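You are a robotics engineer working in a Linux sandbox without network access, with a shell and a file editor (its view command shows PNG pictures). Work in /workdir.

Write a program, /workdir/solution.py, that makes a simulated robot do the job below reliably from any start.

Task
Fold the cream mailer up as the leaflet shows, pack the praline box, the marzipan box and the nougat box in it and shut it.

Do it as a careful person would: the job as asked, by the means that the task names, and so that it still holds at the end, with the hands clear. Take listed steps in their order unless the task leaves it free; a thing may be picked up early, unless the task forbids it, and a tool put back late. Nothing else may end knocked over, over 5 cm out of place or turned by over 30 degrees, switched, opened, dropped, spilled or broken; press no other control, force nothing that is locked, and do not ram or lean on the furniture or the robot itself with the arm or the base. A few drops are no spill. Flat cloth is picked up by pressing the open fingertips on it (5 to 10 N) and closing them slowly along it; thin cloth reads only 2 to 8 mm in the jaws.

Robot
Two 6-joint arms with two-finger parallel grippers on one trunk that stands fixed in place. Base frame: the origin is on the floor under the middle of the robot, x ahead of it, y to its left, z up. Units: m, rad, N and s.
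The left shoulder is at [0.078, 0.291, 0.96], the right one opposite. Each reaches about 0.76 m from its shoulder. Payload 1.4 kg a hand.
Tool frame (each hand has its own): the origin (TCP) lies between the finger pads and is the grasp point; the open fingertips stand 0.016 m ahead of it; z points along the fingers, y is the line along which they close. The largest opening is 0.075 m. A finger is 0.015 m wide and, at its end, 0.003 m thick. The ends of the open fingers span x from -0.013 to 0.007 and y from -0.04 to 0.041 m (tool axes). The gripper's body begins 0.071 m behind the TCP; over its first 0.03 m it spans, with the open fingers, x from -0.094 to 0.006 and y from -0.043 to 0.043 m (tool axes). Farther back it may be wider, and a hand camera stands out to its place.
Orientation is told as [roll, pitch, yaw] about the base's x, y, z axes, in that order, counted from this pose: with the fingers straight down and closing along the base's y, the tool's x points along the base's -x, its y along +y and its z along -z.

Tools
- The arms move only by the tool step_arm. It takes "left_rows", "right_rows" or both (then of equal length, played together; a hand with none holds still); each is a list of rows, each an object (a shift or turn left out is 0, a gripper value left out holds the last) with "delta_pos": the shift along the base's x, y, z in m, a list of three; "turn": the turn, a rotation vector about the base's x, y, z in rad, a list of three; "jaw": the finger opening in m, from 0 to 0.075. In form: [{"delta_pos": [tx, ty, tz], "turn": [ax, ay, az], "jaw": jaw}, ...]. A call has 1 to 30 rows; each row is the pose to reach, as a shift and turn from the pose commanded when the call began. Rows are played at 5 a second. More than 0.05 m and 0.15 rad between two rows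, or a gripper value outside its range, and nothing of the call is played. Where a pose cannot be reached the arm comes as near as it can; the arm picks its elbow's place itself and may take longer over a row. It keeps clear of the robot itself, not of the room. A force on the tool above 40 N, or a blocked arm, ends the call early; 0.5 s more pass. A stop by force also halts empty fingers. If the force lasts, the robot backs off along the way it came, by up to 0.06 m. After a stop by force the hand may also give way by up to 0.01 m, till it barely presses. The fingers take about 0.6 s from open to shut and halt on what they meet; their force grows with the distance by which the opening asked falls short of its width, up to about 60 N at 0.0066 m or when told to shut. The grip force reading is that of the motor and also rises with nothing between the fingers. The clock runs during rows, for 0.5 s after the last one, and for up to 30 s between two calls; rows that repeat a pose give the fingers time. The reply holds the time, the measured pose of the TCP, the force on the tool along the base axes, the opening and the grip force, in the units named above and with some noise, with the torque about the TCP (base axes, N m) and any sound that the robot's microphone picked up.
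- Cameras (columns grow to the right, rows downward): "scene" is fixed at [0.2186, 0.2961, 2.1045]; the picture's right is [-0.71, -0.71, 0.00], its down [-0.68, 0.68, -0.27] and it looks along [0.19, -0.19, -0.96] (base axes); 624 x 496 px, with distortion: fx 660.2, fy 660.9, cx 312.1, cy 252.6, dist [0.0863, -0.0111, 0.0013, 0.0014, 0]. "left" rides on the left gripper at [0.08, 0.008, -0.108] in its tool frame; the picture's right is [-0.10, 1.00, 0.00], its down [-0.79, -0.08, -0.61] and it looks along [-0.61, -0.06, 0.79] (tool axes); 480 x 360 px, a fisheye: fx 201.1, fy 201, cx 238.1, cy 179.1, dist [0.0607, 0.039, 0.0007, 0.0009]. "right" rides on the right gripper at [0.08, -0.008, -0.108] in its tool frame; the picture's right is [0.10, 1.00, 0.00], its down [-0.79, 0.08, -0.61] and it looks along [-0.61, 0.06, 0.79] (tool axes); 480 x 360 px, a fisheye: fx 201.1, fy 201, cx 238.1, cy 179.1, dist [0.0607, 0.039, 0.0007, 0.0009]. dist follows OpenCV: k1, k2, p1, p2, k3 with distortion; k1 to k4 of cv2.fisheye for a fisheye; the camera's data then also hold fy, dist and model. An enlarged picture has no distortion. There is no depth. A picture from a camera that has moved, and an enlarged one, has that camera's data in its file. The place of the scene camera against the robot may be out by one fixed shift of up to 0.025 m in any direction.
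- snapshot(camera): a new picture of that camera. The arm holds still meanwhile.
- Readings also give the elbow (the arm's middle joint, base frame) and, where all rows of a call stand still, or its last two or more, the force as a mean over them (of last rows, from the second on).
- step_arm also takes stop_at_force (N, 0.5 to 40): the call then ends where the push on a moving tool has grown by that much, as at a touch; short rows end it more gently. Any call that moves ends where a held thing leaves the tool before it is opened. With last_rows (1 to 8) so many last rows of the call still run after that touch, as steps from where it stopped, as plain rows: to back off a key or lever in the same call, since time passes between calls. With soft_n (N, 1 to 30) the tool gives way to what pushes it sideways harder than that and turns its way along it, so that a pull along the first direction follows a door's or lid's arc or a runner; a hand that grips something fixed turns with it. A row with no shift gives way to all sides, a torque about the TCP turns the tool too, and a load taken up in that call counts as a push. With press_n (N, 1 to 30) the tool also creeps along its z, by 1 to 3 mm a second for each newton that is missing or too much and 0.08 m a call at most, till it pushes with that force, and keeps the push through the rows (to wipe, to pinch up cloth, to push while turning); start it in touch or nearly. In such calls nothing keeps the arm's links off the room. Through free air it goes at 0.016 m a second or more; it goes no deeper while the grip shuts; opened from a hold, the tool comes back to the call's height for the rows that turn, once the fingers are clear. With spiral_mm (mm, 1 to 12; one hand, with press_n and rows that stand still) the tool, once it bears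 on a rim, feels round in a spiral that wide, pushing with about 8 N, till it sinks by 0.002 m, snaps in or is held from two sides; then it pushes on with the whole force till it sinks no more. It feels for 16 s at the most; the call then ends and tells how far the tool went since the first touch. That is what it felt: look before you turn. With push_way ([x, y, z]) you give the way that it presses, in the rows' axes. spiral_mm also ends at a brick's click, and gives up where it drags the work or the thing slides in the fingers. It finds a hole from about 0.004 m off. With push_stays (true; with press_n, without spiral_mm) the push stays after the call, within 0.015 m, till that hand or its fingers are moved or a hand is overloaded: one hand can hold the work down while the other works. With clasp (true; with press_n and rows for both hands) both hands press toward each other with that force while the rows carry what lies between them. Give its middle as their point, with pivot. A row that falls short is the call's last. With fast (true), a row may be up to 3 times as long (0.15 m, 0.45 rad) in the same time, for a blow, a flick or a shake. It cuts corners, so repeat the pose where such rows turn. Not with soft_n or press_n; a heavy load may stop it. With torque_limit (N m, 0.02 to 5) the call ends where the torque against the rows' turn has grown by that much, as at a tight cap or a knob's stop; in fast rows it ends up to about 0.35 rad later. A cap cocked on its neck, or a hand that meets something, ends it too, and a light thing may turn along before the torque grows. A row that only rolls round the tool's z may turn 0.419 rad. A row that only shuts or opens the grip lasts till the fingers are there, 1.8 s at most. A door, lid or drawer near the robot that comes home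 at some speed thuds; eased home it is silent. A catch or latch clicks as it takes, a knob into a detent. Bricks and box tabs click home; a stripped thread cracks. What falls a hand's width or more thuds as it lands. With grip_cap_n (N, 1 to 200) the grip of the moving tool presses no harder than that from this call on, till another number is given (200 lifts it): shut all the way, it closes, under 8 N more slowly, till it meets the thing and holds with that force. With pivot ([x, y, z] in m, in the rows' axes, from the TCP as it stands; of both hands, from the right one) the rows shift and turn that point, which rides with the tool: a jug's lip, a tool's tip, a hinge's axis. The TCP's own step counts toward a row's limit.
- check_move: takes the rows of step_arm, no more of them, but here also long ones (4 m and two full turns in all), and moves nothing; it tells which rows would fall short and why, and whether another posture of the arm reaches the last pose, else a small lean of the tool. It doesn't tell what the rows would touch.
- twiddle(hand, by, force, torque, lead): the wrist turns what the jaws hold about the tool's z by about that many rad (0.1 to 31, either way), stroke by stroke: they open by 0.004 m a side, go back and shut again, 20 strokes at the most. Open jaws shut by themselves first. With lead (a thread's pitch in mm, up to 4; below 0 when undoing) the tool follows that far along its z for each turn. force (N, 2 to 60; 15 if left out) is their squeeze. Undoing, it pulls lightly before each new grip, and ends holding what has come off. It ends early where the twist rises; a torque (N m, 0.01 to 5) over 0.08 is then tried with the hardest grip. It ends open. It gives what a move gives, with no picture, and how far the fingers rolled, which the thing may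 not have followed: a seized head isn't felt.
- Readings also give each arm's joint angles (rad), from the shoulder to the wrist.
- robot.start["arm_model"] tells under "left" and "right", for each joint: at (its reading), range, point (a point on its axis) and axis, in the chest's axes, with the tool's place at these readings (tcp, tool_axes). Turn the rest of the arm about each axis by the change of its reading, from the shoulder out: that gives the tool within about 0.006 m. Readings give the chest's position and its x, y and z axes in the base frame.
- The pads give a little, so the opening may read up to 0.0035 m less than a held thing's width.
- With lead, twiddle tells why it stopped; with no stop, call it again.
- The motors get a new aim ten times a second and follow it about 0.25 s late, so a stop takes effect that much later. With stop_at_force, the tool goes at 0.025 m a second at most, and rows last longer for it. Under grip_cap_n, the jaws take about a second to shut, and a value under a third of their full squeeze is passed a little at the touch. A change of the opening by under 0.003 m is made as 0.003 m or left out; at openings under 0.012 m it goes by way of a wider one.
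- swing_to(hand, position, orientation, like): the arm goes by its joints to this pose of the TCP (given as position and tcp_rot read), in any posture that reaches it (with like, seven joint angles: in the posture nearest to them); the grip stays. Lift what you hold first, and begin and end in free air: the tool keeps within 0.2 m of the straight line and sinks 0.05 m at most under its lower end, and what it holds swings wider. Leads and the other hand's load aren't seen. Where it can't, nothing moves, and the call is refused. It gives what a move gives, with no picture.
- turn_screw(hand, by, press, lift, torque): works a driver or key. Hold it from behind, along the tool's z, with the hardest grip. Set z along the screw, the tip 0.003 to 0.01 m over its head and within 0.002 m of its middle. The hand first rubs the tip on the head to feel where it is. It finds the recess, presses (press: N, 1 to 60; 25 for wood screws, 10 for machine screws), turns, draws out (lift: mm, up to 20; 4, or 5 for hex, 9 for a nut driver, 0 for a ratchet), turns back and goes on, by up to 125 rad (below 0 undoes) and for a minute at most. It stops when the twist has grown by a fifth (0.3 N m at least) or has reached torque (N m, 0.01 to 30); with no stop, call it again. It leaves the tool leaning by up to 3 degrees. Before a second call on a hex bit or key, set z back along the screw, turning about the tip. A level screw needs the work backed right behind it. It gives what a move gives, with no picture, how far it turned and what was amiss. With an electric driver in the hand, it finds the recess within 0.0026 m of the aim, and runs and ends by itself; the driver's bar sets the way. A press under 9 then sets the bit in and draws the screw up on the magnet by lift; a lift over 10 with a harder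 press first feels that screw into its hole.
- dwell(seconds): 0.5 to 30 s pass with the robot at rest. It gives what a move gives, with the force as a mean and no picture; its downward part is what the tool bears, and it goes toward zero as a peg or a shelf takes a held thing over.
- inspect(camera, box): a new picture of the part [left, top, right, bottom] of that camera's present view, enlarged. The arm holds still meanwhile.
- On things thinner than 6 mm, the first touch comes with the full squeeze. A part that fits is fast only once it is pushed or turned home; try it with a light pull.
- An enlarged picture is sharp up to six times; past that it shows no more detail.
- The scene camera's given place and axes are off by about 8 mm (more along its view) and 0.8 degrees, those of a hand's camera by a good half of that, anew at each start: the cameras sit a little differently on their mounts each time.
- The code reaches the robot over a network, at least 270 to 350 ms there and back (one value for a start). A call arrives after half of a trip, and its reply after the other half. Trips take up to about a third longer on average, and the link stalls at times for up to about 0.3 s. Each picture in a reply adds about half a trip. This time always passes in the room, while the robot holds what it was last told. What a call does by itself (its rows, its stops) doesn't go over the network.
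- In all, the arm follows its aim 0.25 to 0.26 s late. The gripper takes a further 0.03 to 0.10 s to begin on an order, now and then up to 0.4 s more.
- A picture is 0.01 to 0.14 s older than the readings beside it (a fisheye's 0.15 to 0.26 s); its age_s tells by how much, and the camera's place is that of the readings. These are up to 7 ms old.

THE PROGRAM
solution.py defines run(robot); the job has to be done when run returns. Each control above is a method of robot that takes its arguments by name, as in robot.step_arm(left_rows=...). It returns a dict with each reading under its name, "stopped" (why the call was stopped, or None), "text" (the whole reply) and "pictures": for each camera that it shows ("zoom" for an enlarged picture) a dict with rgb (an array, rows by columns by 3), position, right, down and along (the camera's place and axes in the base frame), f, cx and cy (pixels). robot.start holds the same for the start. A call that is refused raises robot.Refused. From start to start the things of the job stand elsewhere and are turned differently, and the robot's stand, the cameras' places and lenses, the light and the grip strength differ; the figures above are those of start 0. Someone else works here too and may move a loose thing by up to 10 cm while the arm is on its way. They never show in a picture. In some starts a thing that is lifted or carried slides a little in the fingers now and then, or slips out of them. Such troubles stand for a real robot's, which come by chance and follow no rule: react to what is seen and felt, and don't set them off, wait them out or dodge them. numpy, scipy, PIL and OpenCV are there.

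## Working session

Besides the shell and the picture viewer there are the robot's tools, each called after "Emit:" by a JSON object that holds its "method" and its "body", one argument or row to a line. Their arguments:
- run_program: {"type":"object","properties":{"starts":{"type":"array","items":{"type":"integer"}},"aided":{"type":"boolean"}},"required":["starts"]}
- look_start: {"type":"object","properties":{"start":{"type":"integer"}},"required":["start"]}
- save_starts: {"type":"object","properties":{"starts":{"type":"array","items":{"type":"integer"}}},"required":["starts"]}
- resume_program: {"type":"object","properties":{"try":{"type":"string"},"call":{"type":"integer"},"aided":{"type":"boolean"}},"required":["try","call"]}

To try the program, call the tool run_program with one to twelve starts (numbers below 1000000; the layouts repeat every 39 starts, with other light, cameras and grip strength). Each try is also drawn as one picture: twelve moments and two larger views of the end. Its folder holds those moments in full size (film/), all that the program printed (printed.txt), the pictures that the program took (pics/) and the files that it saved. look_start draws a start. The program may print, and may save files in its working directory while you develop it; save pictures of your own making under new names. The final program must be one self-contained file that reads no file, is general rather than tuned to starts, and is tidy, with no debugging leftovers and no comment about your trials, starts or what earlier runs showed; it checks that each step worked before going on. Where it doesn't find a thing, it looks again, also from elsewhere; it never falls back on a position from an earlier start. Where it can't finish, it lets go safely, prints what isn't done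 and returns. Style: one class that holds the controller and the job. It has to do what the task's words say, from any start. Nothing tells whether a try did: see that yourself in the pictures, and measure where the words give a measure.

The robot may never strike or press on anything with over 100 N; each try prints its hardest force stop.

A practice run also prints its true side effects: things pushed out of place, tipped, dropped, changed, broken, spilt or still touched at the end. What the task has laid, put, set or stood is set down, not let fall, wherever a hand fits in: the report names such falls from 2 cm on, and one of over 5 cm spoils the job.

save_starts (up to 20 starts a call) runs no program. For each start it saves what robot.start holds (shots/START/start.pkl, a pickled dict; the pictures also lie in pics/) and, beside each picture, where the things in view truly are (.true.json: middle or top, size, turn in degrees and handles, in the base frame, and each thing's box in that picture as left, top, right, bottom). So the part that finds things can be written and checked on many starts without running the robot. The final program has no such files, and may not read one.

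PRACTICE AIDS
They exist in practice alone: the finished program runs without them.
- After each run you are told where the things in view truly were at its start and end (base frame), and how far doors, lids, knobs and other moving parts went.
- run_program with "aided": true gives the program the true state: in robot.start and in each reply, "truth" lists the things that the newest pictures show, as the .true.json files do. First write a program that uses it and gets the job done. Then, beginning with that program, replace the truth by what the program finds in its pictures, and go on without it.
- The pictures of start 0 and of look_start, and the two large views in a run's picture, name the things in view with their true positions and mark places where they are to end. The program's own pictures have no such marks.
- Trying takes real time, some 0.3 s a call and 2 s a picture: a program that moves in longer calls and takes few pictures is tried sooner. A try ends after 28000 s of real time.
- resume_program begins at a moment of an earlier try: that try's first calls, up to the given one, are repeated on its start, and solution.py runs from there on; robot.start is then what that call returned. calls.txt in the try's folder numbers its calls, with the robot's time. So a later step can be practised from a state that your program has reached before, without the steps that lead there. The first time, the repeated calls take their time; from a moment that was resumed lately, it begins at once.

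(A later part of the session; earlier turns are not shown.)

```bash
cd /workdir; sed -n 1330,1630p dev/job.py
```

```text
                                                          for back in (0, 0.02, 0.045)]
        return Slerp(keys, Rotation.from_matrix(self.thread(hand, stations, ways)))

    @staticmethod
    def push_spot(hand, name):
        u, v = {"front ear": (126, -71), "back ear": (126, 71), "wing": (123, 170), "tuck": (-25, 265)}[name.removeprefix(hand + " ")]
        return np.array([SIGN[hand] * u, v])

    def swing_aims(self, hand, name, turning, last):
        first, spot, rest = self.fold(name), self.push_spot(hand, name), self.at_rest([{name: last}])[name]
        push = SPRING[NAMES.index(name)] * np.radians(YIELD) / ((spot - PANELS[name][1]) @ outer_edge(name)[0][:2] / 1000)
        hold = self.holding(OTHER[hand], self.scene({}), 6)

        def at(angle, gap=0.0, share=0.0, back=0.0):
            axes = turning(np.clip(angle, *turning.times[[0, -1]])).as_matrix()
            aim = self.touching(name, spot, axes, self.scene({name: angle}), gap, share * push, back, folds={name: angle}, pace=9)
            force, outward = aim["load"][:3], aim["scene"][0][NAMES.index(name)] @ outer_edge(name)[0]
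            return dict(aim, firm=outward if share else None, partner=dict(hold, load=hold["load"] - np.r_[force, np.cross(aim["point"] - hold["point"], force)]))

        work = [at(angle, 0, min(1, (angle - first) / YIELD)) for angle in np.linspace(first, last, 2 + int((last - first) / 11))]
        leave = [at(last + (rest - last) * part, 0, 1 - part) for part in np.linspace(0.2, 1, 5)] + [at(rest, 8), at(rest, 8, back=0.05)]
        return [at(first, 19, back=0.045), at(first, 19)], work, leave

    def swing_flap(self, hand, name, turning, last):
        print(name,[g(-100*R[:,2])+'/'+g(100*R[:2,0]) for R in turning(turning.times).as_matrix()][::2])
        self.go_to(hand, self.swing_aims(hand, name, turning, last)[0][0])
        self.glance(hand)
        come, work, leave = self.swing_aims(hand, name, turning, last)
        self.steer(hand, come)
        for i in range(0,len(work),8):
            self.steer(hand, work[i:i+8], chunk=4, trimmed=True, tries=3*(i+8>=len(work)))
            self.peak(hand, name, work[i:i+8][-1]['folds'])
        self.rests.update(self.at_rest([{name: last}]))
        self.move({hand: leave, OTHER[hand]: [aim["partner"] for aim in leave]})

    def roll_aims(self, side, along, lean_v, roll=10.0):
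        """Aims that get under a flat side's end, roll it up over the ears with one finger and clamp it with both."""
        s, names = SIGN[side], [side + part for part in SIDE]
        ears = {side + " front ear": 90, side + " back ear": 90}
        touch = dict.fromkeys(names + list(ears), 70) | {"floor": 9, "table": 9}

        def axes(lean):
            return turn(np.radians([0, s * lean, 0])) @ self.attitude(0, 0, lean_v)

        tipped, end = self.scene(ears, tip=(OTHER[side] + " outer", roll)), 310 * np.array([cosd(roll), sind(roll)]) - (88, 0)
        come = [self.aim((s * (end[0] + out), along, end[1] + up), axes(55), 0, scene=tipped, touch=touch, pace=10)
                for out, up in ((30, 10), (10, -14), (-17, -17))]
        work = []
        for part in np.linspace(0, 8, 33):
            *angles, far, lean = (np.interp(part, range(9), column) for column in np.transpose(SIDE_ROLL))
            folds = dict(zip(names, angles))
            scene, k = self.scene(folds | ears), NAMES.index(names[2])
            tip = self.local(scene[0][k] @ (s * (0.1581 + far / 1000), along / 1000, -0.003) + scene[1][k])
            jaw = (98 - s * tip[0]) / cosd(lean) if part >= 4 else np.interp(part, (1, 4), (0, 60))
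            push = np.interp(part, (2, 3), (0.8, 1.8)) * scene[0][k][:, 2] @ self.basis()
            work.append(self.aim(tip, axes(lean), jaw, push, at=(0, -s * np.sign(axes(0)[0, 1]) * jaw / 2, 16), scene=scene,
                                 touch=touch, folds=folds, pace=7))
        shut = dict(zip(names, (90, 71, 109)))
        more = dict(scene=self.scene(shut | ears), touch=touch, folds=shut)
        clamp = [self.aim((s * 85, along, 13), axes(0), 0, rows=6, ease=True, **more),
                 self.aim((s * 85, along, 11), axes(0), 0, (0, 0, -6), rows=8, **more),
                 self.aim((s * 85, along, 12), axes(0), 0, rows=2, **more),
                 self.aim((s * 82, along, 12), axes(0), 28, rows=7, ease=True, **more),
                 self.aim((s * 82, along - 25, 85), axes(0), 28, pace=14, **more)]
        return come, work, clamp

    def plan_roll(self, hand):
        best = (-np.inf, None, None)
        for along, lean_v in product((-15, -5, 5), (-15, -8, -22, -29)):
            come, work, clamp = self.roll_aims(hand, along, lean_v)
            found = self.bodies(hand, come + work[::4] + clamp[-2:])
            if found and found[0] - abs(lean_v + 15) / 7 - abs(along + 10) / 8 > best[0]:
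                best = (found[0] - abs(lean_v + 15) / 7 - abs(along + 10) / 8, (along, lean_v), found[1])
        if best[1] is None:
            raise GiveUp(f"the {hand} hand cannot roll its side up")
        return best[1:]

    def holding(self, hand, scene, press=0.0, **more):
        return self.on_panel(*self.held[hand], scene, load=np.r_[-press * UP, 0, 0, 0], **more)

    def roll_side(self, hand, way):
        other = OTHER[hand]
        come, work, clamp = self.roll_aims(hand, *way)
        self.move({other: [self.holding(other, come[0]["scene"], 3, rows=5)]})
        self.go_to(hand, come[0])
        self.steer(hand, come[:2])
        self.peak(hand, "", {})
        self.move({hand: come[2:]}, trimmed=True)
        self.move({other: [self.holding(other, self.scene({}), 8, rows=5)], hand: [dict(work[0], rows=5)]})
        for i in range(1, len(work), 16):
            self.move({hand: work[i:i + 16]})
            self.peak(hand, "", work[i:i + 16][-1]["folds"])
        for aim in clamp:
            self.move({hand: [aim]})
            self.peak(hand, "", {})

    def find_top(self, hand, u, v, scenes, bodies):
        """The aim for both fingertips on the top of this hand's side wall, clear of the other arm's way."""
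        s, other, best = SIGN[hand], cKDTree(np.concatenate(bodies + [self.obstacle(OTHER[hand]).data])), (-np.inf, None)
        for heading, lean_u, lean_v in product((90, -90, 60, -60, 0), (0, 10, 20, 30), (0, -10, -20)):
            aim = self.aim((s * u, v, 67), self.attitude(heading, s * lean_u, lean_v), 24 * (abs(heading) == 90 and lean_v == 0),
                           scene=scenes[0], touch={hand + part: 16 for part in SIDE + EARS + (" wing",)} | {"lid": 8})
            found = self.bodies(hand, [dict(aim, scene=scene) for scene in scenes] + [dict(aim, point=aim["point"] + 0.04 * UP)], other)
            if found and found[0] + 4 * abs(sind(heading)) - np.hypot(lean_u, lean_v) / 4 > best[0]:
                best = (found[0] + 4 * abs(sind(heading)) - np.hypot(lean_u, lean_v) / 4, aim)
        return best[1]

    def press_top(self, hand, aim, force):
        print('top',-100*aim['axes'][:,2]@self.basis(),aim['axes'][:,0]@self.basis(),aim['jaw'])
        self.go_to(hand, dict(aim, point=aim["point"] + 0.04 * UP))
        self.steer(hand, [dict(aim, point=aim["point"] + 0.009 * UP)])
        aim = dict(aim, load=np.r_[-force * UP, 0, 0, 0])
        self.move({hand: [dict(aim, rows=10), dict(aim, rows=3)]}, trimmed=True)
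        self.peak(hand, "", {})

    def plan_side(self, hand, start):
        """Where the other hand holds the front wall, and how this one swings the ears in and rolls the side up."""
        other, (way, bodies) = OTHER[hand], self.plan_roll(hand)
        upright = {"front": 88}
        scenes = [self.scene(upright), self.scene(upright, tip=(other + " outer", 10))]
        grasp, turnings = self.plan_grip(other, "front", self.scene({}, start), scenes, bodies), []
        self.last[other] = dict(q=self.joints_at(other, self.on_panel("front", grasp, scenes[0])), jaw=0.003)
        self.set_folds(upright)
        for ear in EARS:
            turnings.append(self.plan_swing(hand, hand + ear, EAR_PEAK))
            self.set_folds({hand + ear: 88})
        return grasp, turnings, way

    def joints_at(self, hand, aim):
        return self.reach(hand, aim["point"] - aim["axes"] @ aim["at"], aim["axes"], self.chain[hand]["rest"])

    def fold_side(self, hand):
        other, start = OTHER[hand], self.state[PLACE].copy()
        place, (grasp, turnings, way) = self.suppose(self.places_near(0.4, 0.1, -90), lambda: self.plan_side(hand, start))
        print(place * [1000, 1000, 57.3], way, grasp[0] * 1000, grasp[1][:, 2])
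        self.pinch(other, "front", grasp)
        self.move({other: [self.holding(other, self.scene({"front": 88}), rows=3, folds={"front": 88})]})
        self.tow(other, self.route(place))
        self.move({other: [self.holding(other, self.scene({}), 8, rows=3)]})
        for ear, turning in zip(EARS, turnings):
            self.swing_flap(hand, hand + ear, turning, EAR_PEAK)
        self.park(hand)
        self.glance(hand)
        self.mark(hand + 'ears')
        self.roll_side(hand, way)
        self.press_top(hand, self.find_top(hand, 81, -8, [self.scene({})], []), 19)
        self.let_go(hand)
        self.release(other)

    def plan_flaps(self, hand, flaps, held, lid, after):
        """How this hand swings these flaps over while the other keeps the lid at this angle by a pinch on a panel."""
        other, start, last_rows, state = OTHER[hand], self.scene({}), dict(self.last), self.state.copy()
        try:
            self.set_folds({"lid": lid})
            scenes = [(name, self.scene({name: angle})) for name, last in flaps.items() for angle in (0, 90, last)]
            away = [self.touching(name, self.push_spot(hand, name), self.attitude(0, SIGN[hand] * 50, -20), scene) for name, scene in scenes]
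            grasp = self.plan_grip(other, held, start, [scene for _, scene in scenes] + [self.scene({"lid": after})], [aim["point"] + (HAND - TIP) @ aim["axes"].T for aim in away])
            self.last[other] = dict(q=self.joints_at(other, self.on_panel(held, grasp, self.scene({}))), jaw=0.003)
            turnings = {}
            for name, last in flaps.items():
                turnings[name] = self.plan_swing(hand, name, last)
                self.set_folds({name: 88})
            return grasp, turnings
        finally:
            self.last, self.state = last_rows, state

    def fold_flaps(self, hand, flaps, held, lid, after):
        other = OTHER[hand]
        grasp, turnings = self.plan_flaps(hand, flaps, held, lid, after)
        print(grasp[0] * 1000, grasp[1][:, 2])
        self.pinch(other, held, grasp)
        self.lead(other, self.course({"lid": lid}), 4)
        for name, last in flaps.items():
            self.swing_flap(hand, name, turnings[name], last)
        self.park(hand)
        self.lead(other, self.course({"lid": after}), 4)
        self.relax(other)
        self.release(other)

    def shut_aims(self, u, heading, lean_u):
        """Aims that straddle the lid's corner, draw it forward, squeeze the tuck in, lower it behind the front wall and press."""
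        first, rest, k = self.fold("lid"), self.fold("tuck"), NAMES.index("lid")

        def at(lid, tuck, lean, jaw=None, push=2.0, gap=0.0, up=0.0, **more):
            folds = {"lid": lid, "tuck": tuck}
            scene, axes = self.scene(folds), self.attitude(heading, lean_u, -lean)
            jaw = jaw or 2 * HOOK * cosd(tuck / 2) + 3 * sind(tuck / 2)
            tip = self.local(scene[0][k] @ (u / 1000, 0.2212 - HOOK / 1000, -HALF_CARD) + scene[1][k]) + (0, gap, up)
            return self.aim(tip, axes, jaw, push * scene[0][k][:, 2] @ self.basis(), at=(0, np.sign(axes[1, 1]) * jaw / 2, 16),
                            scene=scene, touch={"lid": 60, "tuck": 60}, folds=folds, pace=7, **more)

        gap = 7 + HOOK * sind(max(0, -first))
        come = [at(first, rest, 0, 75, 0, gap, up) for up in (70, 0)]
        draw = [at(lid, rest, 0, 75, 2 * min(1, (lid - first) / YIELD)) for lid in np.linspace(max(first, 0), 46, 7)]
        squeeze = [at(46, tuck, tuck / 2 - 44, rows=2) for tuck in np.linspace(rest, 122, 6)]
        lower = [at(lid, 122, lid - 29, push=3) for lid in (51, 56, 61, 66)]
        press = [at(lid, tuck, lean, jaw, 3, rows=3) for lid, tuck, lean, jaw in (
            (67, 106, 26, 42), (69, 102, 12, 62), (75, 97, 0, 72), (82, 93, 0, 72), (90, 90, 0, 72))]
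        return come, draw, squeeze, lower, press

    def plan_shut(self):
        found = []
        for hand, u, heading, lean_u in product(HANDS, (10, 30, 45), (90, -90), (0, 8, 16)):
            way = (SIGN[hand] * u, heading, SIGN[hand] * lean_u)
            aims = sum(self.shut_aims(*way), [])[::2]
            clear = self.bodies(hand, aims)
            if clear:
                found.append((clear[0] - u / 15 - lean_u / 3, hand, way, clear[1], [aim["scene"] for aim in aims[::2]]))
        for _, hand, way, bodies, scenes in sorted(found, key=lambda way: -way[0]):
            hold = self.find_top(OTHER[hand], 88, 0, scenes, bodies)
            if hold:
                return hand, way, hold
        raise GiveUp("the hands find no way to shut the lid")

    def shut(self):
        hand, way, hold = self.plan_shut()
        print('shut', hand, way)
        self.press_top(OTHER[hand], hold, 9)
        self.go_to(hand, self.shut_aims(*way)[0][0])
        self.glance(hand)
        come, draw, squeeze, lower, press = self.shut_aims(*way)
        self.steer(hand, come)
        self.steer(hand, draw, trimmed=True, within=3)
        self.peak(hand, "", draw[-1]["folds"])
        self.move({hand: squeeze + [dict(squeeze[-1], rows=4)]}, trimmed=True, cap=12)
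        self.peak(hand, "", squeeze[-1]["folds"])
        self.let_go(OTHER[hand])
        self.steer(hand, lower, 4, trimmed=True, tries=1, within=4, cap=12)
        self.peak(hand, "", lower[-1]["folds"])
        self.move({hand: press[:2]}, trimmed=True)
        self.peak(hand, "", press[1]["folds"])
        self.move({hand: press[2:] + [dict(press[-1], load=np.r_[-12 * UP, 0, 0, 0], rows=8)]})
        self.peak(hand, "", {})
        self.let_go(hand)

    # ---- packing ----

    def pick_aims(self, name, way):
        """Aims that bring the open fingers down on both long sides of a treat box."""
        (centre, yaw, half), (twist, pitch, roll, shift) = self.blocks[name], way
        frame = turn(UP * (yaw + np.radians(twist)))
        axes = frame @ self.attitude(0, roll, -pitch)
        point = centre + frame @ (0, shift / 1000, 0.009 - half[2])
        jaw = 2 * half[0] * abs(cosd(twist)) + 0.03 * abs(sind(twist)) + 0.019
        return [dict(point=point + 0.7 * back * (UP - 0.5 * axes[:, 2]), axes=axes, at=TIP, jaw=min(jaw, 0.075), scene=self.scene({}),
                     touch={name: 50, "board": 14}) for back in (0.07, 0.03, 0)]

    def place_aims(self, name, u, pitch, shift, lean):
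        """Aims that set a carried treat box down on the mailer's floor, and that take the fingers out again."""
        width, axes, scene = 2000 * TREATS[name][0], self.attitude(0, lean, -pitch), self.scene({})
        spot, touch = np.array([u, 4.0 + shift, 12.5 + width / 2 * abs(sind(lean))]), {"floor": 14}
        way_in = [self.aim(spot + (height * sind(lean) / 2, -0.08 * height, height), axes, width, scene=scene, touch=touch) for height in (95, 55, 20, 0)]
        return way_in, [dict(aim, jaw=width / 1000 + 0.005) for aim in way_in[::-1]]

    def plan_pick(self, name):
        """The hand and the grip for a treat box, as square to it as the arm's reach allows."""
        ways = sorted(product(HANDS, (0, 180), (0, 12, -12, 24, -24, 36, -36), (27, 20, 34, 41), (0, 8, -8, 16, -16, 24, -24), (0, 12)),
                      key=lambda way: abs(way[2]) / 8 + abs(way[3] - 27) / 7 + abs(way[4]) / 5 + way[5] / 6 + 6 * (way[0] == "left"))
        for hand, flip, twist, pitch, roll, shift in ways:
            way = (flip + twist, pitch, roll, shift)
            if (pitch < 40 or shift) and self.bodies(hand, self.pick_aims(name, way)[::-1]):
                return hand, way
        raise GiveUp(f"no hand can take the {name}")

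    def plan_place(self, hand, name, u, pitch, shift):
        leans = {lean: self.bodies(hand, self.place_aims(name, u, pitch, shift, lean)[1]) for lean in range(-18, 19, 3)}
        leans = {lean: min(found[0], 5) - abs(lean) / 4 for lean, found in leans.items() if found}
        if not leans:
            raise GiveUp(f"the {hand} hand cannot set the {name} down in the mailer")
        return max(leans, key=leans.get)

    def pack_treat(self, name, u):
        hand, way = self.plan_pick(name)
        lean = self.plan_place(hand, name, u, way[1], way[3])
        print(name, hand, way, lean)
        self.go_to(hand, self.pick_aims(name, way)[0])
        self.glance(hand)
        over, near, on = self.pick_aims(name, way)
        self.steer(hand, [near, on], 1, within=1.5)
        self.carried = name
        self.move({hand: [dict(on, jaw=0.0, rows=8)]}, trimmed=True)
        self.peak(hand, "", {})
        del self.blocks[name]
        self.move({hand: [dict(near, jaw=0.0), dict(over, jaw=0.0)]}, 12)
        way_in, way_out = self.place_aims(name, u, way[1], way[3], lean)
        way_in = [dict(aim, jaw=0.0) for aim in way_in]
        self.go_to(hand, way_in[0])
        self.glance(hand)
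        self.steer(hand, way_in[1:3], 1, within=1.5)
        self.steer(hand, way_in[3:], trimmed=True, tries=0)
        self.peak(hand, "", {})
        self.carried = None
        self.move({hand: [dict(way_out[0], rows=4)] + way_out[1:]}, 10, True)
```

```bash
cd /workdir; cat dev/exp.py; echo ------; cat dev/dry.py; echo -----; cat solution.py
```

```text
import sys, pickle, time, glob
sys.path.insert(0,'/workdir/dev')
from job import *
import job
np.set_printoptions(precision=1,suppress=True,linewidth=170)
def short(n): return ''.join(w[0] for w in n.replace('cream mailer','').split()).upper() if n!='cream mailer' else 'M'
def jobname(n): return n.replace('cream mailer ','').replace('wall top','top').replace(' wall','').replace('lid wing','wing').replace(' flap','')
g=lambda v:','.join(f'{x:.0f}' for x in v)
class Proxy:
    def __init__(s,robot,J): s._r=robot; s._J=J; s.start=robot.start; s.Refused=robot.Refused
    def __getattr__(s,name):
        def call(**kw):
            J=s._J; J.calls+=1; r=getattr(s._r,name)(**kw); J.take(r)
            with open('log.pkl','ab') as f: pickle.dump(dict(call=J.calls,name=name,reply={k:v for k,v in r.items() if k!='pictures'},state=J.state.copy(),cov=J.cov.astype(np.float32) if name=='snapshot' else None,lens=J.lens,sent=dict(J.sent),last=dict(J.last),T=dict(J.T),reading={k:v for k,v in J.reading.items() if k not in('pictures','text','truth','arm_model')},tag=J.tag,all={k:v for k,v in J.__dict__.items() if k not in('robot','reading')}|dict(reading={k:v for k,v in J.reading.items() if k!='pictures'})),f)
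            return r
        return call
class X(MailerJob):
    dry=False
    def draw(s,*a): pass
    def __init__(s,robot,resume=None):
        s.calls=0; s.T={}; s.tag=''
        if isinstance(resume,tuple):
            d=glob.glob(f'/workdir/runs/{resume[0]}_*')[0]; e=[e for e in readlog(d+'/log.pkl') if e['call']==resume[1]][0]
            s.fill(robot); s.__dict__.update(e['all']); s.robot=Proxy(robot,s)
            if e['name'] not in('snapshot','inspect'): s.reading=e['reply']
            if isinstance(s.blocks,list): s.blocks={'platform':PLATFORM,'leaflet':s.blocks[-1]}; true_blocks(s,s.T)
        elif resume:
            s.fill(robot); s.__dict__.update(pickle.load(open(resume,'rb'))); s.robot=Proxy(robot,s)
        else:
            super().__init__(Proxy(robot,s)); s.take(robot.start)
    def fill(s,robot):
        MailerJob.__init__(s,type('R',(),dict(start=pickle.load(open('/workdir/shots/12/start.pkl','rb')))))
    def true_place(s):
        m=s.T['cream mailer']; return np.r_[m['centre'][:2],np.radians(m['yaw'])]
    def glance(s,h):
        s.snap(h); s.cheat()
    def cheat(s):
        if s.dry: return
        if not hasattr(s,'offset'): s.offset=s.state[PLACE]-s.true_place()
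        s.use_truth()
        if 'cream mailer' in s.fresh: s.state[PLACE]=s.true_place()+s.offset
    def look(s,tag='look'):
        for h in HANDS: s.park(h)
        for h in HANDS: s.glance(h)
        if not s.dry: print(f'#{s.calls}',tag,f"{s.reading['clock']:.0f}s",s.truth())
    def why(s,h,aim,other=None): return why(s,h,aim,other)
    def peak(s,h,name,folds): s.show([h],f'peak {g(folds.values())}')
    def take(s,r):
        s.fresh={t['name'] for t in r.get('truth',[])}
        s.T.update({t['name']:t for t in r.get('truth',[])})
    def mark(s,name):
        s.tag=name; d={k:v for k,v in s.__dict__.items() if k!='robot'}; d['reading']={k:v for k,v in s.reading.items() if k!='pictures'}
        pickle.dump(d,open(f'{name}.pkl','wb')); print(f'[{name} call {s.calls}]')
    def truth(s):
        m=s.T.get('cream mailer')
        return ((f"{m['centre'][0]*1000:.0f},{m['centre'][1]*1000:.0f},{m['yaw']:.0f}"+(f" tilt{m['tilt']}" if m['tilt'] else '')) if m else '')+' '+' '.join(f"{short(n)}={t['now']:.0f}{'' if n in s.fresh else '?'}" for n,t in s.T.items() if 'now' in t and abs(t['now'])>1.4)
    def show(s,hands=HANDS,tag=''):
        L=s.reading; o=f"{tag} {L['clock']:.0f}s"
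        for h in hands:
            p,R=s.pose(h); at=s.last[h]['at']; pd,Rd=s.true_pose(h,s.last[h]['q'])
            o+=f" {h[0]}={g(s.local(p+R@at))} e={g((p+R@at-pd-Rd@at)@s.basis()*1000)} r={np.degrees(np.linalg.norm(turn_of(R@Rd.T))):.0f} F={','.join(f'{x:.1f}' for x in s.force(h)@s.basis())} w={L[h+'_width']*1000:.0f}"
        ex=[l for l in L['text'].split('\n') if l and not l.startswith(('left_','right_','left joints','right joints','clock','chest'))]
        print(f'#{s.calls}',o,L['stopped'] or '',ex or '','|',s.truth())
    def go(s,left=None,right=None,tag='',quiet=False,free=False,**kw):
        ways={h:(w if isinstance(w,list) else [w]) for h,w in(('left',left),('right',right)) if w is not None}
        ok=s.travel(ways,**kw) if free else s.move(ways,**kw)
        if not quiet or not ok: s.show(ways,tag)
        return ok
    def st(s,h,aims,tag='',**kw):
        ok=s.steer(h,aims,**kw); s.show([h],tag+f' trim{g(s.trim[h]*1000)}'); return ok
    def use_truth(s):
        for n,t in s.T.items():
            if 'now' in t and n in s.fresh and jobname(n) in NAMES: s.state[FOLD.start+NAMES.index(jobname(n))]=np.radians(t['now']); s.rests[jobname(n)]=s.rests[jobname(n)] if any(CARRIES[NAMES.index(jobname(n)),NAMES.index(v[0])] for v in s.held.values()) else t['now']
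    def zoom(s,p,half):
        if not hasattr(s,'cam'): s.cam={k:v for k,v in s.snap('scene').items() if k not in('rgb','smooth')}
        c=s.cam; P=s.world(np.array(p,float)); u=project(c,P); r=half/1000/np.linalg.norm(P-c['place'])*c['f']
        s.robot.inspect(camera='scene',box=[int(max(0,u[0]-r)),int(max(0,u[1]-r*.8)),int(min(623,u[0]+r)),int(min(495,u[1]+r*.8))])
def base(p,yaw=0,pitch=0,roll=0,**kw):
    return dict(point=np.array(p,float),axes=Rotation.from_euler('zyx',[yaw,pitch,roll],degrees=True).as_matrix()@DOWNWARD,**kw)
def readlog(f):
    out=[]
    with open(f,'rb') as h:
        while True:
            try: out.append(pickle.load(h))
            except EOFError: return out

def desc(J,name,p):
    if not p: return 'NONE'
    h,gr,hold,path=p; o=h[0]
    for f in (path[0],path[-1]):
        a=J.on_panel(name,gr,J.scene(f)); z=-a['axes'][:,2]@J.basis(); o+=f" [{g(f.values())}] up={g(z*100)}"
    return o+f" hold {g(J.local(hold['point'])[:2])} lean {np.degrees(np.arccos(-hold['axes'][2,2])):.0f}"

def why(J,h,aim,other=None):
    """which limit binds for this aim"""
    place=aim['point']-aim['axes']@aim['at']; q,ok=J.joints_for(h,place,aim['axes'],J.chain[h]['rest']); P=J.body(h,q,aim['jaw']); rots,shifts=aim['scene']; touch=aim.get('touch',{})
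    reach=np.r_[(TIP[2]-HAND[:,2])*1000,np.full(len(P)-len(HAND),1e3)]; loc=(P-shifts[:,None])@rots
    gaps=np.hypot(look_up(GAPS,loc,np.arange(len(NAMES))[:,None])/2,loc[...,2]*1000)-5; D={}
    part=lambda i:'arm' if i>=len(HAND) else g(HAND[i]*1000)
    for k,n in enumerate(NAMES):
        x=np.where(reach<touch.get(n,0),99,gaps[k]); D[n+'@'+part(x.argmin())]=x.min()
    x=np.where(reach>=touch.get('table',0),(P[:,2]-TABLE)*1000-4,99); D['table@'+part(x.argmin())]=x.min()
    for i,(c,yaw,half) in J.blocks.items():
        x=np.where(reach<touch.get(i,0),99,(np.abs((P-c)@turn(UP*yaw))-half).max(1)*1000-8); D[f'{i}@'+part(x.argmin())]=x.min()
    lim=J.chain[h]['limits']; x=70*(np.minimum(q-lim[:,0],lim[:,1]-q)-(0.1,0.1,0.2,0.08,0.15,0.08)); D[f'joint{x.argmin()}']=x.min() if ok else -99
    if other is not None: D['other']=other.query(P)[0].min()*1000-22
    return ' '.join(f'{k}={v:.0f}' for k,v in sorted(D.items(),key=lambda x:x[1])[:3])

def true_blocks(J,T):
    for n in TREATS:
        t=T[n]; J.blocks[n]=(np.array(t['centre']),np.radians(t['yaw']),np.array(TREATS[n]))
    t=T['marzipan box']; J.blocks['board']=(np.r_[t['centre'][:2],.725],np.radians(t['yaw']),np.array([.12,.07,.005]))
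------
import sys, os, pickle, types, runpy
sys.path.insert(0,'/workdir/dev')
import exp, job
from exp import *
from scipy.spatial import cKDTree
from plot import Plot, save
def cloud(w):
    F=[]
    for z in np.r_[16:-30:-3,-30:-65:-6]:
        xs=np.interp(z,[-54,-49,-40,-21,16],[-96,-75,-57,-39,-7]); t=np.interp(z,[-64,-50,-40,-11,16],[24,22,18.6,6.6,2])
        for x in np.linspace(xs,6.5,max(3,int((6.5-xs)/5))):
            for s in(1,-1): F+=[(x,s*w/2,z),(x,s*(w/2+t),z)]
    B=[(x,y,z) for x in np.linspace(-96,6,14) for y in np.linspace(-43,43,12) for z in(-58,-72,-85) if z!=-72 or abs(y)>42 or x in(-96,6)]
    B+=[(-44+29*np.cos(a),29*np.sin(a),z) for a in np.arange(0,6.28,.3) for z in np.arange(-85,-200,-8)]
    B+=[(x,y,-125) for x in np.arange(-15,75,6) for y in(-7,7)]+[(85+x,y,-115+z) for x in(-16,0,16) for y in(-22,0,22) for z in(-16,0,16)]
    return np.array(F+B)/1000
def panel_cloud(k):
    uv=np.stack(np.meshgrid(np.arange(-230,230,3.),np.arange(-130,290,3.)),-1).reshape(-1,2)/1000; uv=uv[covered(MASKS[k],uv)]; return np.c_[uv,0*uv[:,0]]
PC=[panel_cloud(k) for k in range(len(NAMES))]
def body(J,h,row):
    p,R=J.true_pose(h,row['q']); C=cloud(row['jaw']*1000); pts=J.forward(h,row['q'])[2]
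    arm=np.concatenate([np.linspace(pts[i],pts[i+1],8) for i in(1,2,3)]); return p+C@R.T,C,arm
SHOTS=[]
def draw(J,title=''):
    rots,shifts=J.frames(); P=[Plot(-260,260,-10,300,400,gx=50,title=title+' u-z'),Plot(-220,300,-10,300,400,gx=50,title='v-z'),Plot(-260,260,-150,160,400,gx=50,title='u-v')]; ax=[[0,2],[1,2],[0,1]]
    for p,a in zip(P,ax):
        for k,n in enumerate(NAMES): p.line(J.local(np.c_[np.array(PANELS[n][3])/1000,np.zeros(len(PANELS[n][3]))]@rots[k].T+shifts[k])[:,a],6,True)
        for i,h in enumerate(HANDS):
            W,_,arm=body(J,h,J.last[h]); p.dots(J.local(W)[:,a],i,.6); p.line(J.local(arm)[:,a],i,t=2)
    SHOTS.extend(P); save(SHOTS[-15:],3)
class Fake:
    class Refused(Exception): pass
    def __init__(s,start): s.start=start; s.clock=0
    def reply(s):
        J=s.J; r=dict(clock=s.clock,stopped=None,text='')
        for h in HANDS:
            q=J.last[h]['q']; p,R=J.forward(h,q)[:2]
            r.update({h+'_position':p,h+'_tcp_rot':Rotation.from_matrix(R@DOWNWARD).as_euler('xyz'),h+'_joint angles':np.insert(q,2,0),h+'_width':max(J.jaw[h],0.002),h+'_ft_force':np.zeros(3),h+'_wrist_torque':np.zeros(3),h+'_grip_force':0})
        return r
    def step_arm(s,**kw):
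        for h in HANDS:
            rows=kw.get(h+'_rows')
            if rows:
                P=np.array([[0,0,0]]+[r['delta_pos'] for r in rows]); Q=Rotation.from_rotvec([[0,0,0]]+[r['turn'] for r in rows])
                a=np.linalg.norm(np.diff(P,axis=0),axis=1).max(); b=(Q[1:]*Q[:-1].inv()).magnitude().max(); n=len(rows)
                if a>0.048 or b>0.145: print('   !! ROW TOO LONG',h,round(a,3),round(b,3))
        s.clock+=n*.2+.85; return s.reply()
    def dwell(s,seconds): s.clock+=seconds; return s.reply()
def install(start):
    L=pickle.load(open('/workdir/dev/layouts.pkl','rb'))[start%39]; m=L['cream mailer']; st=pickle.load(open(f'/workdir/shots/{start%39}/start.pkl','rb')); F=Fake(st)
    init=X.__init__
    def new(s,robot,resume=None):
        init(s,robot,resume); s.robot=F; F.J=s; s.dry=True; F.clock=0
        if not resume: s.state[PLACE]=*m['centre'][:2],np.radians(m['yaw']); s.T=dict(L)
    X.__init__=new
    def snap(s,c): F.clock+=.6; return dict(hand=c)
    X.snap=snap; X.track=lambda s,*a,**k:1.0; X.seat_camera=X.track; X.zoom=X.use_truth=lambda s,*a,**k:None; X.search_blank=lambda s,v:(1.0,s.state[PLACE].copy())
    X.mark=lambda s,n:print(f'[{n}] {F.clock:.0f}s'); X.draw=draw; X.show=lambda s,*a:None
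    move=X.move
    def checked(s,ways,pace=30,trimmed=False,cap=200):
        plans={h:s.plan(h,a,pace) for h,a in ways.items()}; n=max(map(len,plans.values())); worst={}; state=s.state.copy()
        def note(k,d,i):
            if d<worst.get(k,(1e9,))[0]: worst[k]=(d,i)
        for i in range(1,n):
            rows={h:plans[h][min(i,len(plans[h])-1)] if h in plans else s.last[h] for h in HANDS}
            for h in plans:
                for name,a in rows[h].get('folds',{}).items(): state[FOLD.start+NAMES.index(name)]=np.radians(a)
            rots,shifts=s.frames(state); B={h:body(s,h,rows[h]) for h in HANDS}
            Cm={h:body(s,h,dict(rows[h],q=s.inverse(h,*s.command(h,rows[h]),rows[h]['q'])[0])) if np.abs(rows[h]['load']).max()>3 else B[h] for h in HANDS}
            note('cmd hands',cKDTree(Cm['left'][0]).query(Cm['right'][0])[0].min()*1000-10,i)
            note('hands',cKDTree(B['left'][0]).query(B['right'][0])[0].min()*1000-20,i)
            note('arms',min(cKDTree(B['left'][2]).query(B['right'][2])[0].min()-0.08,cKDTree(B['left'][2]).query(B['right'][0])[0].min()-.04,cKDTree(B['right'][2]).query(B['left'][0])[0].min()-.04)*1000-20,i)
            for h in HANDS:
                W,C,arm=B[h]; far=C[:,2]<-0.006; T=cKDTree(W[far])
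                if h in plans:
                    note(h+' table',(W[far,2].min()-TABLE)*1000-8,i); lim=s.chain[h]['limits']; d=np.minimum(rows[h]['q']-lim[:,0],lim[:,1]-rows[h]['q']); d[2]-=.15; note(f'{h} joint{d.argmin()}',d.min()*100-6,i)
                    low=W[W[:,2]<0.93]
                    if len(low): note(h+' platform',(low[:,0].min()-0.14)*1000,i)
                for k,name in enumerate(NAMES):
                    if not any(name in a.get('touch',{}) for a in ways.get(h,[])) and (h in plans): note(f'{h}~{name}',T.query(PC[k]@rots[k].T+shifts[k],distance_upper_bound=.02)[0].min()*1000-5,i)
        bad={k:v for k,v in worst.items() if v[0]<0}
        if bad:
            fr=[f for f in __import__('traceback').extract_stack() if f.name not in('go','st','steer','travel','checked','<module>','_run_code','run_path','_run_module_code')][-2:]
            print('  ',' '.join(f'{f.name}:{f.lineno}' for f in fr),f'({n-1} rows)',', '.join(f'{k} {d:.0f}@{i}' for k,(d,i) in bad.items()))
        return move(s,ways,pace,trimmed,cap)
    X.move=checked
    return F
if __name__=='__main__':
    F=install(int(sys.argv[1]) if len(sys.argv)>1 else 4); os.makedirs('/tmp/dry',exist_ok=True); os.chdir('/tmp/dry')
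    runpy.run_path('/workdir/solution.py')['run'](F); print('dry time',round(F.clock))
-----
import sys, re; sys.path.insert(0,'/workdir/dev')
from exp import *
def run(robot):
    J=X(robot,('048',294)); A=J.attitude
    F={h+p:90 for h in HANDS for p in SIDE+EARS}|{'back':89,'front':89}; J.set_folds(F); J.rests.update(F)
    J.fold_flaps('left',{'tuck':157,'left wing':WING_PEAK},'lid',5,-46); J.look(); J.mark('tuck')
    J.fold_flaps('right',{'right wing':WING_PEAK},'tuck',J.fold('lid'),J.fold('lid')); J.look(); J.mark('rw')
    J.shut(); J.draw(); J.look(); J.mark('shut')
```

```bash
cd /workdir; for r in 021 036 037 039 040 041 043; do echo "=== $r"; cat runs/${r}_start12/solution.py; done
```

```text
=== 021
import sys, re; sys.path.insert(0,'/workdir/dev')
from exp import *
def cal(J):
    A=J.attitude
    J.go(base([0.35,0.2,0.96],0,0,swing=True),base([0.3,-0.35,0.98],swing=True),quiet=True,free=True)
    V=[J.snap('left')]; sc,J.state[PLACE]=J.search_blank(V[0])
    x,y,_=J.state[PLACE]
    for p,yaw,pitch,roll in(((0.03,0.03,0.85),-45,0,-10),((0.02,0,0.82),0,-25,15),((0.0,-0.03,0.84),30,5,0)):
        J.go(base(np.array(p)+[x,y,0],yaw,pitch,roll,swing=True),quiet=True,free=True); V.append(J.snap('left'))
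    o=[J.seat_camera('left',V)]+[J.track([v],(24,16,10,6,4,2.5,2)) for v in V]
    J.go(J.aim((-60,0,90),A(-80,-10,-20),swing=True),quiet=True,free=True); o.append(J.track([J.snap('left')]))
    J.go(J.aim((-170,0,120),A(0,-10,-10),swing=True),quiet=True,free=True)
    V=[]
    for p,ax in(((90,0,110),A(0,20,-15)),((90,-20,80),A(80,20,-15)),((110,70,70),A(0,50,-15)),((130,60,60),A(10,15,-20))):
        J.go(right=J.aim(p,ax,75,swing=True),quiet=True,free=True); V.append(J.snap('right'))
    o+=[J.seat_camera('right',V)]+[J.track([v],(24,16,10,6,4,2.5,2)) for v in V]
    print(np.round(o,2)*100,J.state[PLACE]*[1000,1000,57.3],J.truth(),J.lag['left']*1000,J.lag['right']*1000)
def run(robot):
    J=X(robot); A=J.attitude
    cal(J); J.mark('cal')
    come,work,leave=J.edge_lift((85,82),(1,0),52.2,A(0,16,-28),65,'right back ear',6,1.5)
    H=A(-60,-20,-5)
    J.go([J.aim((-35,82,60),H,0,swing=True)]+J.hold("left",(-35,82),H),come,tag='hold')
    J.go(right=work[:2],tag='edge'); J.st('right',work[2:8],tries=0); J.st('right',work[8:],trimmed=True); J.go(right=leave)
    J.use_truth(); J.snap('right')
    H=A(-88,-10,-24); G=A(0,56,-10)
    J.go([J.aim((-35,82,40)),J.aim((-10,-3,40),H)]+J.hold('left',(-10,-3),H),[J.aim((165,92,50),G,0)],tag='floor'); J.snap('left'); J.snap('right')
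    J.mark('ear')
    J.st('right',[J.aim((140,92,9),pace=10)],'low'); J.go(right=J.aim((98,92,4),pace=6),tag='under',trimmed=True); J.snap('right')
    def way(b0,b1):
        W=[]
        for b in np.arange(b0+5,b1+1,5):
            rot,shift=J.panel('back',{'back':b})
            p=rot@(np.interp(b,(0,10,30),(98,92,77)),np.interp(b,(30,60),(92,96)),np.interp(b,(0,10,30,90),(3,0,-9,-8)))+shift
            W.append(J.aim(p,A(0,np.interp(b,(20,60),(56,74)),-10),force=rot@(0,0,3.5),folds={'back':b}))
        return W
    for b0,b1 in((0,15),(15,35),(35,60),(60,90)):
        J.st('right',way(b0,b1),str(b1),tries=0,trimmed=b0>0); J.zoom((60,80,50),150); J.snap('left')
    J.go(right=[dict(a,load=np.zeros(6)) for a in way(50,80)[::-1]]+[J.aim((170,95,60),folds={'back':68})],tag='back'); J.snap('right')
    P=A(20,25,-45)
    J.go(right=[J.aim((170,0,80),P),J.aim((115,-10,70))],tag='front'); J.use_truth(); J.snap('right'); J.zoom((60,80,50),150)
    J.mark('wall')
    W=[J.on_panel('right back ear',np.array([124,84,4.]),np.eye(3),{'right back ear':e}) for e in(75,60,45,30,15,0,-15,-28)]
    for w in W: del w['axes']
    W[0]['folds']=W[1]['folds']={}
    J.st('right',W[:6],'flat'); J.st('right',W[6:],'neg',trimmed=True); J.draw(); J.zoom((60,80,50),150); J.snap('right')
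    J.go(right=[J.aim((135,20,50),folds={'right back ear':0}),J.aim((190,40,70),A(0,60,-15)),J.aim((160,95,45),A(0,70,-10))],tag='round'); J.snap('right')
    J.st('right',way(50,110),'over',chunk=4); J.draw(); J.zoom((60,80,50),150); J.snap('left')
    J.go(right=[dict(a,load=np.zeros(6)) for a in way(70,100)[::-1]]+[J.aim((170,85,60),folds={'back':88})],tag='back')
    J.go(right=J.aim((170,0,120),A(0,25,-15),30),tag='rest'); J.use_truth(); J.snap('right'); J.zoom((40,80,60),200)
    J.mark('back')
=== 036
import sys, re; sys.path.insert(0,'/workdir/dev')
from exp import *
def run(robot):
    J=X(robot,'/workdir/runs/021_start12/cal.pkl'); A=J.attitude; E='right back ear'; J.cheat()
    J.table_edge=0.29; J.blocks=[PLATFORM,(np.array([.607,-.161,.72]),np.radians(-102),np.array([.12,.07,.03])),(np.array([.8,.19,.72]),np.radians(15),np.array([.04,.21,.3]))]
    goal=np.array([.35,.2,np.radians(-105)])
    for i in range(3):
        R=J.route(goal); err=(R[-1]-R[0])*[1000,1000,57.3]; print('to go',g(err),len(R))
        if np.hypot(*err[:2])<10 and abs(err[2])<4: break
        J.slide(R); J.look()
    J.mark('placed')
    ax=J.within_reach('right',(140,84,0),A(0,14,-10)); W=J.tip_up_aims(E,ax)
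    B=[J.body('right',J.reach('right',a['point']-a['axes']@a['at'],a['axes'],J.chain['right']['rest']),.05) for a in W]
    H=J.find_hold('left',B,[J.scene({})],[(-60,84),(-40,84),(-72,84)],'back'); print(J.local(H['point']),np.degrees(np.arccos(-H['axes'][2,2])))
    J.press('left',H,18); J.go_to('right',J.by_ear(E,ax,59,25)); J.glance('right')
    J.lift_by_edge('right',E,ax,8); J.glance('right'); print(J.truth())
    if not J.dry and J.fold(E)<14: return
    W=J.tip_up_aims(E,ax,2); J.st('right',W[:2],'low'); J.go(W and None,W[2:5],trimmed=True,tag='up'); J.go(None,W[5:],quiet=True)
    if J.dry: J.set_folds({E:43}); J.rests[E]=43
    J.let_go('left'); J.look(); J.mark('ear')
    for i in range(3):
        p=J.fold('back')>20 and J.plan_bend(['right'],'right wing',J.course({'back':100,'lid':0},{'back':162,'lid':-62},step=6))
        if p: break
        p=J.plan_bend(['right'],E,J.course({'back':90,E:min(J.fold(E),35)},step=6),least=8); print(desc(J,E,p))
        if not p: return
        J.bend(E,p,2,3); J.look(); J.mark(f's{i}')
    print(desc(J,'right wing',p))
    h,gr,H,path=p
    J.press('left',H,12); J.pinch(h,'right wing',gr); J.show(); J.mark('wing')
    path=J.course({'back':100,'lid':0},{'back':162,'lid':-62},step=6)
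    for i in range(0,len(path),4):
        J.lead(h,path[i:i+4],5); J.show([h],g(path[i:i+4][-1].values())+' ff '+g(J.last[h]['load'][:3]@J.basis())); J.snap('left')
    J.draw(); J.zoom((0,40,50),200)
    J.release(h); J.let_go('left'); J.look(); J.mark('back')
=== 037
import sys, re; sys.path.insert(0,'/workdir/dev')
from exp import *
def run(robot):
    J=X(robot,('036',46)); A=J.attitude; E='right wing'; J.cheat()
    goal=np.array([.356,.2,np.radians(-113)])
    for i in range(2):
        R=J.route(goal); err=(R[-1]-R[0])*[1000,1000,57.3]; print('to go',g(err),len(R))
        if np.hypot(*err[:2])<10 and abs(err[2])<3: break
        J.slide(R); J.look()
    J.mark('placed')
    ax=J.within_reach('right',(100,181,30),A(0,10,-14),.2); ax2=J.within_reach('right',(50,181,30),A(0,14,-10),.2); W=J.tip_up_aims(E,ax2); print(g(-100*ax[:,2]),g(-100*ax2[:,2]))
    B=[J.body('right',J.reach('right',a['point']-a['axes']@a['at'],a['axes'],J.chain['right']['rest']),.05) for a in W]
    H=J.find_hold('left',B,[J.scene({})],[(-50,181),(-35,181),(-65,181)],'lid'); print(J.local(H['point']),np.degrees(np.arccos(-H['axes'][2,2])))
    J.press('left',H,24); J.go_to('right',J.by_flap(E,ax,63,25)); J.glance('right')
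    for push in(13,17):
        J.lift_by_edge('right',E,ax,push); J.glance('right'); print(J.truth())
        if J.dry or J.fold(E)>14: break
    else: return
    W=J.tip_up_aims(E,ax2,-6); J.st('right',W[:2],'low'); J.go(None,W[2:5],trimmed=True,tag='up'); J.go(None,W[5:],quiet=True)
    if J.dry: J.set_folds({E:44}); J.rests[E]=44
    J.let_go('left'); J.look(); J.mark('wing')
    path=J.course({'back':35,'lid':0,E:25},{'back':70,E:5},{'back':100,E:0},{'back':162,'lid':-62,E:-15},step=6)
    p=J.plan_bend(['right'],E,path,least=22); print(desc(J,E,p))
    if not p: return
    h,gr,H,path=p
    J.press('left',H,12); J.pinch(h,E,gr); J.show(); J.mark('pinched')
    for i in range(0,len(path),4):
        ok=J.lead(h,path[i:i+4],5); J.show([h],g(path[i:i+4][-1].values())+' ff '+g(J.last[h]['load'][:3]@J.basis())); J.snap('left')
        if not ok: return
    J.draw(); J.zoom((0,40,50),200)
    J.release(h); J.let_go('left'); J.look(); J.mark('back')
=== 039
import sys, re; sys.path.insert(0,'/workdir/dev')
from exp import *
def run(robot):
    J=X(robot,('037',55)); A=J.attitude; E='right wing'; J.cheat(); c,yaw,_=J.blocks[1]; J.blocks[1:2]=[(c,yaw,np.array([.12,.07,.008])),(c,yaw,np.array([.098,.038,.029]))]
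    ax=J.within_reach('right',(100,181,30),A(0,10,-14),.2); ax2=J.within_reach('right',(50,181,30),A(0,14,-10),.2); W=J.tip_up_aims(E,ax2); print(g(-100*ax[:,2]),g(-100*ax2[:,2]))
    B=[J.body('right',J.reach('right',a['point']-a['axes']@a['at'],a['axes'],J.chain['right']['rest']),.05) for a in W]
    H=J.find_hold('left',B,[J.scene({})],[(-50,181),(-35,181),(-65,181)],'lid'); print(J.local(H['point']),np.degrees(np.arccos(-H['axes'][2,2])))
    J.press('left',H,18); J.go_to('right',J.by_flap(E,ax,63,25)); J.track([J.snap('right')]); J.offset=J.state[PLACE]-J.true_place()
    for push in(8,9,7):
        J.move({'left':[dict(H,load=np.r_[-18*UP,0,0,0])]})
        J.lift_by_edge('right',E,ax,push); J.glance('right'); print(J.truth())
        if J.dry or J.fold(E)>14: break
    else: return
    W=J.tip_up_aims(E,ax2,-6); J.st('right',W[:2],'low'); J.go(None,W[2:5],trimmed=True,tag='up'); J.go(None,W[5:],quiet=True)
    if J.dry: J.set_folds({E:44}); J.rests[E]=44
    J.let_go('left'); J.look(); J.mark('wing')
    path=J.course({'back':35,'lid':0,E:25},{'back':70,E:5},{'back':100,E:0},{'back':162,'lid':-62,E:-15},step=6)
    p=J.plan_bend(['right'],E,path,least=22); print(desc(J,E,p))
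    if not p: return
    h,gr,H,path=p
    J.press('left',H,12); J.pinch(h,E,gr); J.show(); J.mark('pinched')
    for i in range(0,len(path),4):
        ok=J.lead(h,path[i:i+4],5); J.show([h],g(path[i:i+4][-1].values())+' ff '+g(J.last[h]['load'][:3]@J.basis())); J.snap('left')
        if not ok: return
    J.draw(); J.zoom((0,40,50),200)
    J.release(h); J.let_go('left'); J.look(); J.mark('back')
=== 040
import sys, re; sys.path.insert(0,'/workdir/dev')
from exp import *
def run(robot):
    J=X(robot,('039',79)); A=J.attitude; E='right wing'; J.cheat()
    ax2=J.within_reach('right',(50,181,30),A(0,14,-10),.2); come,work,leave=J.push_over(E,ax2,92)
    B=[J.body('right',J.reach('right',a['point']-a['axes']@a['at'],a['axes'],J.chain['right']['rest']),.05) for a in work]
    H=J.find_hold('left',B,[J.scene({})],[(-50,181),(-35,181),(-65,181)],'lid'); print(J.local(H['point']),np.degrees(np.arccos(-H['axes'][2,2])))
    J.press('left',H,14); J.go_to('right',come[0]); J.st('right',come,'low'); J.go(None,work[:4],trimmed=True,tag='up'); J.go(None,work[4:],trimmed=True,tag='up'); J.go(None,leave,quiet=True)
    J.rests[E]=J.fold(E)
    J.let_go('left'); J.look(); J.mark('wing')
    path=J.course({'back':35,'lid':0,E:25},{'back':70,E:5},{'back':100,E:0},{'back':162,'lid':-62,E:-15},step=6)
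    p=J.plan_bend(['right'],E,path,least=22); print(desc(J,E,p))
    if not p: return
    h,gr,H,path=p
    J.press('left',H,12); J.pinch(h,E,gr); J.show(); J.mark('pinched')
    for i in range(0,len(path),4):
        ok=J.lead(h,path[i:i+4],5); J.show([h],g(path[i:i+4][-1].values())+' ff '+g(J.last[h]['load'][:3]@J.basis())); J.snap('left')
        if not ok: return
    J.draw(); J.zoom((0,40,50),200)
    J.release(h); J.let_go('left'); J.look(); J.mark('back')
=== 041
import sys, re; sys.path.insert(0,'/workdir/dev')
from exp import *
def run(robot):
    J=X(robot,('040',118)); A=J.attitude
    J.rests.update({'back':88,'lid':-32,'right wing':0,'right back ear':-38,'left back ear':-38})
    J.relax('right'); J.set_folds({'right back ear':-38,'left back ear':-38}); J.let_go('left'); J.park('left')
    J.tow('right',np.linspace(J.state[PLACE],[.42,.2,np.radians(-92)],8)); J.show(['right'],'towed'); J.glance('left'); J.mark('towed')
    J.crease_front('right',75); J.release('right'); J.look(); J.track([J.snap(h) for h in HANDS]); J.offset=J.state[PLACE]-J.true_place(); print(J.offset*1000); J.mark('creased')
    J.push_front(158); J.look(); J.mark('front'); J.draw()
=== 043
import sys, re; sys.path.insert(0,'/workdir/dev')
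from exp import *
def run(robot):
    J=X(robot,('041',136)); A=J.attitude
    J.set_folds({'front':31}); J.rests['front']=31
    J.push_front(154); J.look(); J.mark('front')
    if J.dry: F={'left front ear':-25,'right front ear':-25}; J.set_folds(F); J.rests.update(F)
    h='right'; o='left'; ears=[h+' front ear',h+' back ear']
    way,b=J.plan_roll(h); print(way)
    gr=J.plan_grip(o,'front',[J.scene({}),J.scene({'front':88}),J.scene({'front':88},tip=('left outer',10))],b); print(gr[0]*1000,gr[1][:,2].round(1))
    J.pinch(o,'front',gr); J.move({o:[J.holding(o,J.scene({'front':88}),8,rows=3,folds={'front':88})]}); J.show([o]); J.mark('held')
    for n in ears:
        J.swing_ear(h,n,156); J.park(h); J.glance(h); print(J.truth()); J.mark(n[6:-4]+'ear')
    J.roll_side(h,way); J.draw(); J.zoom((60,0,30),120); J.snap('left'); J.snap('right')
```

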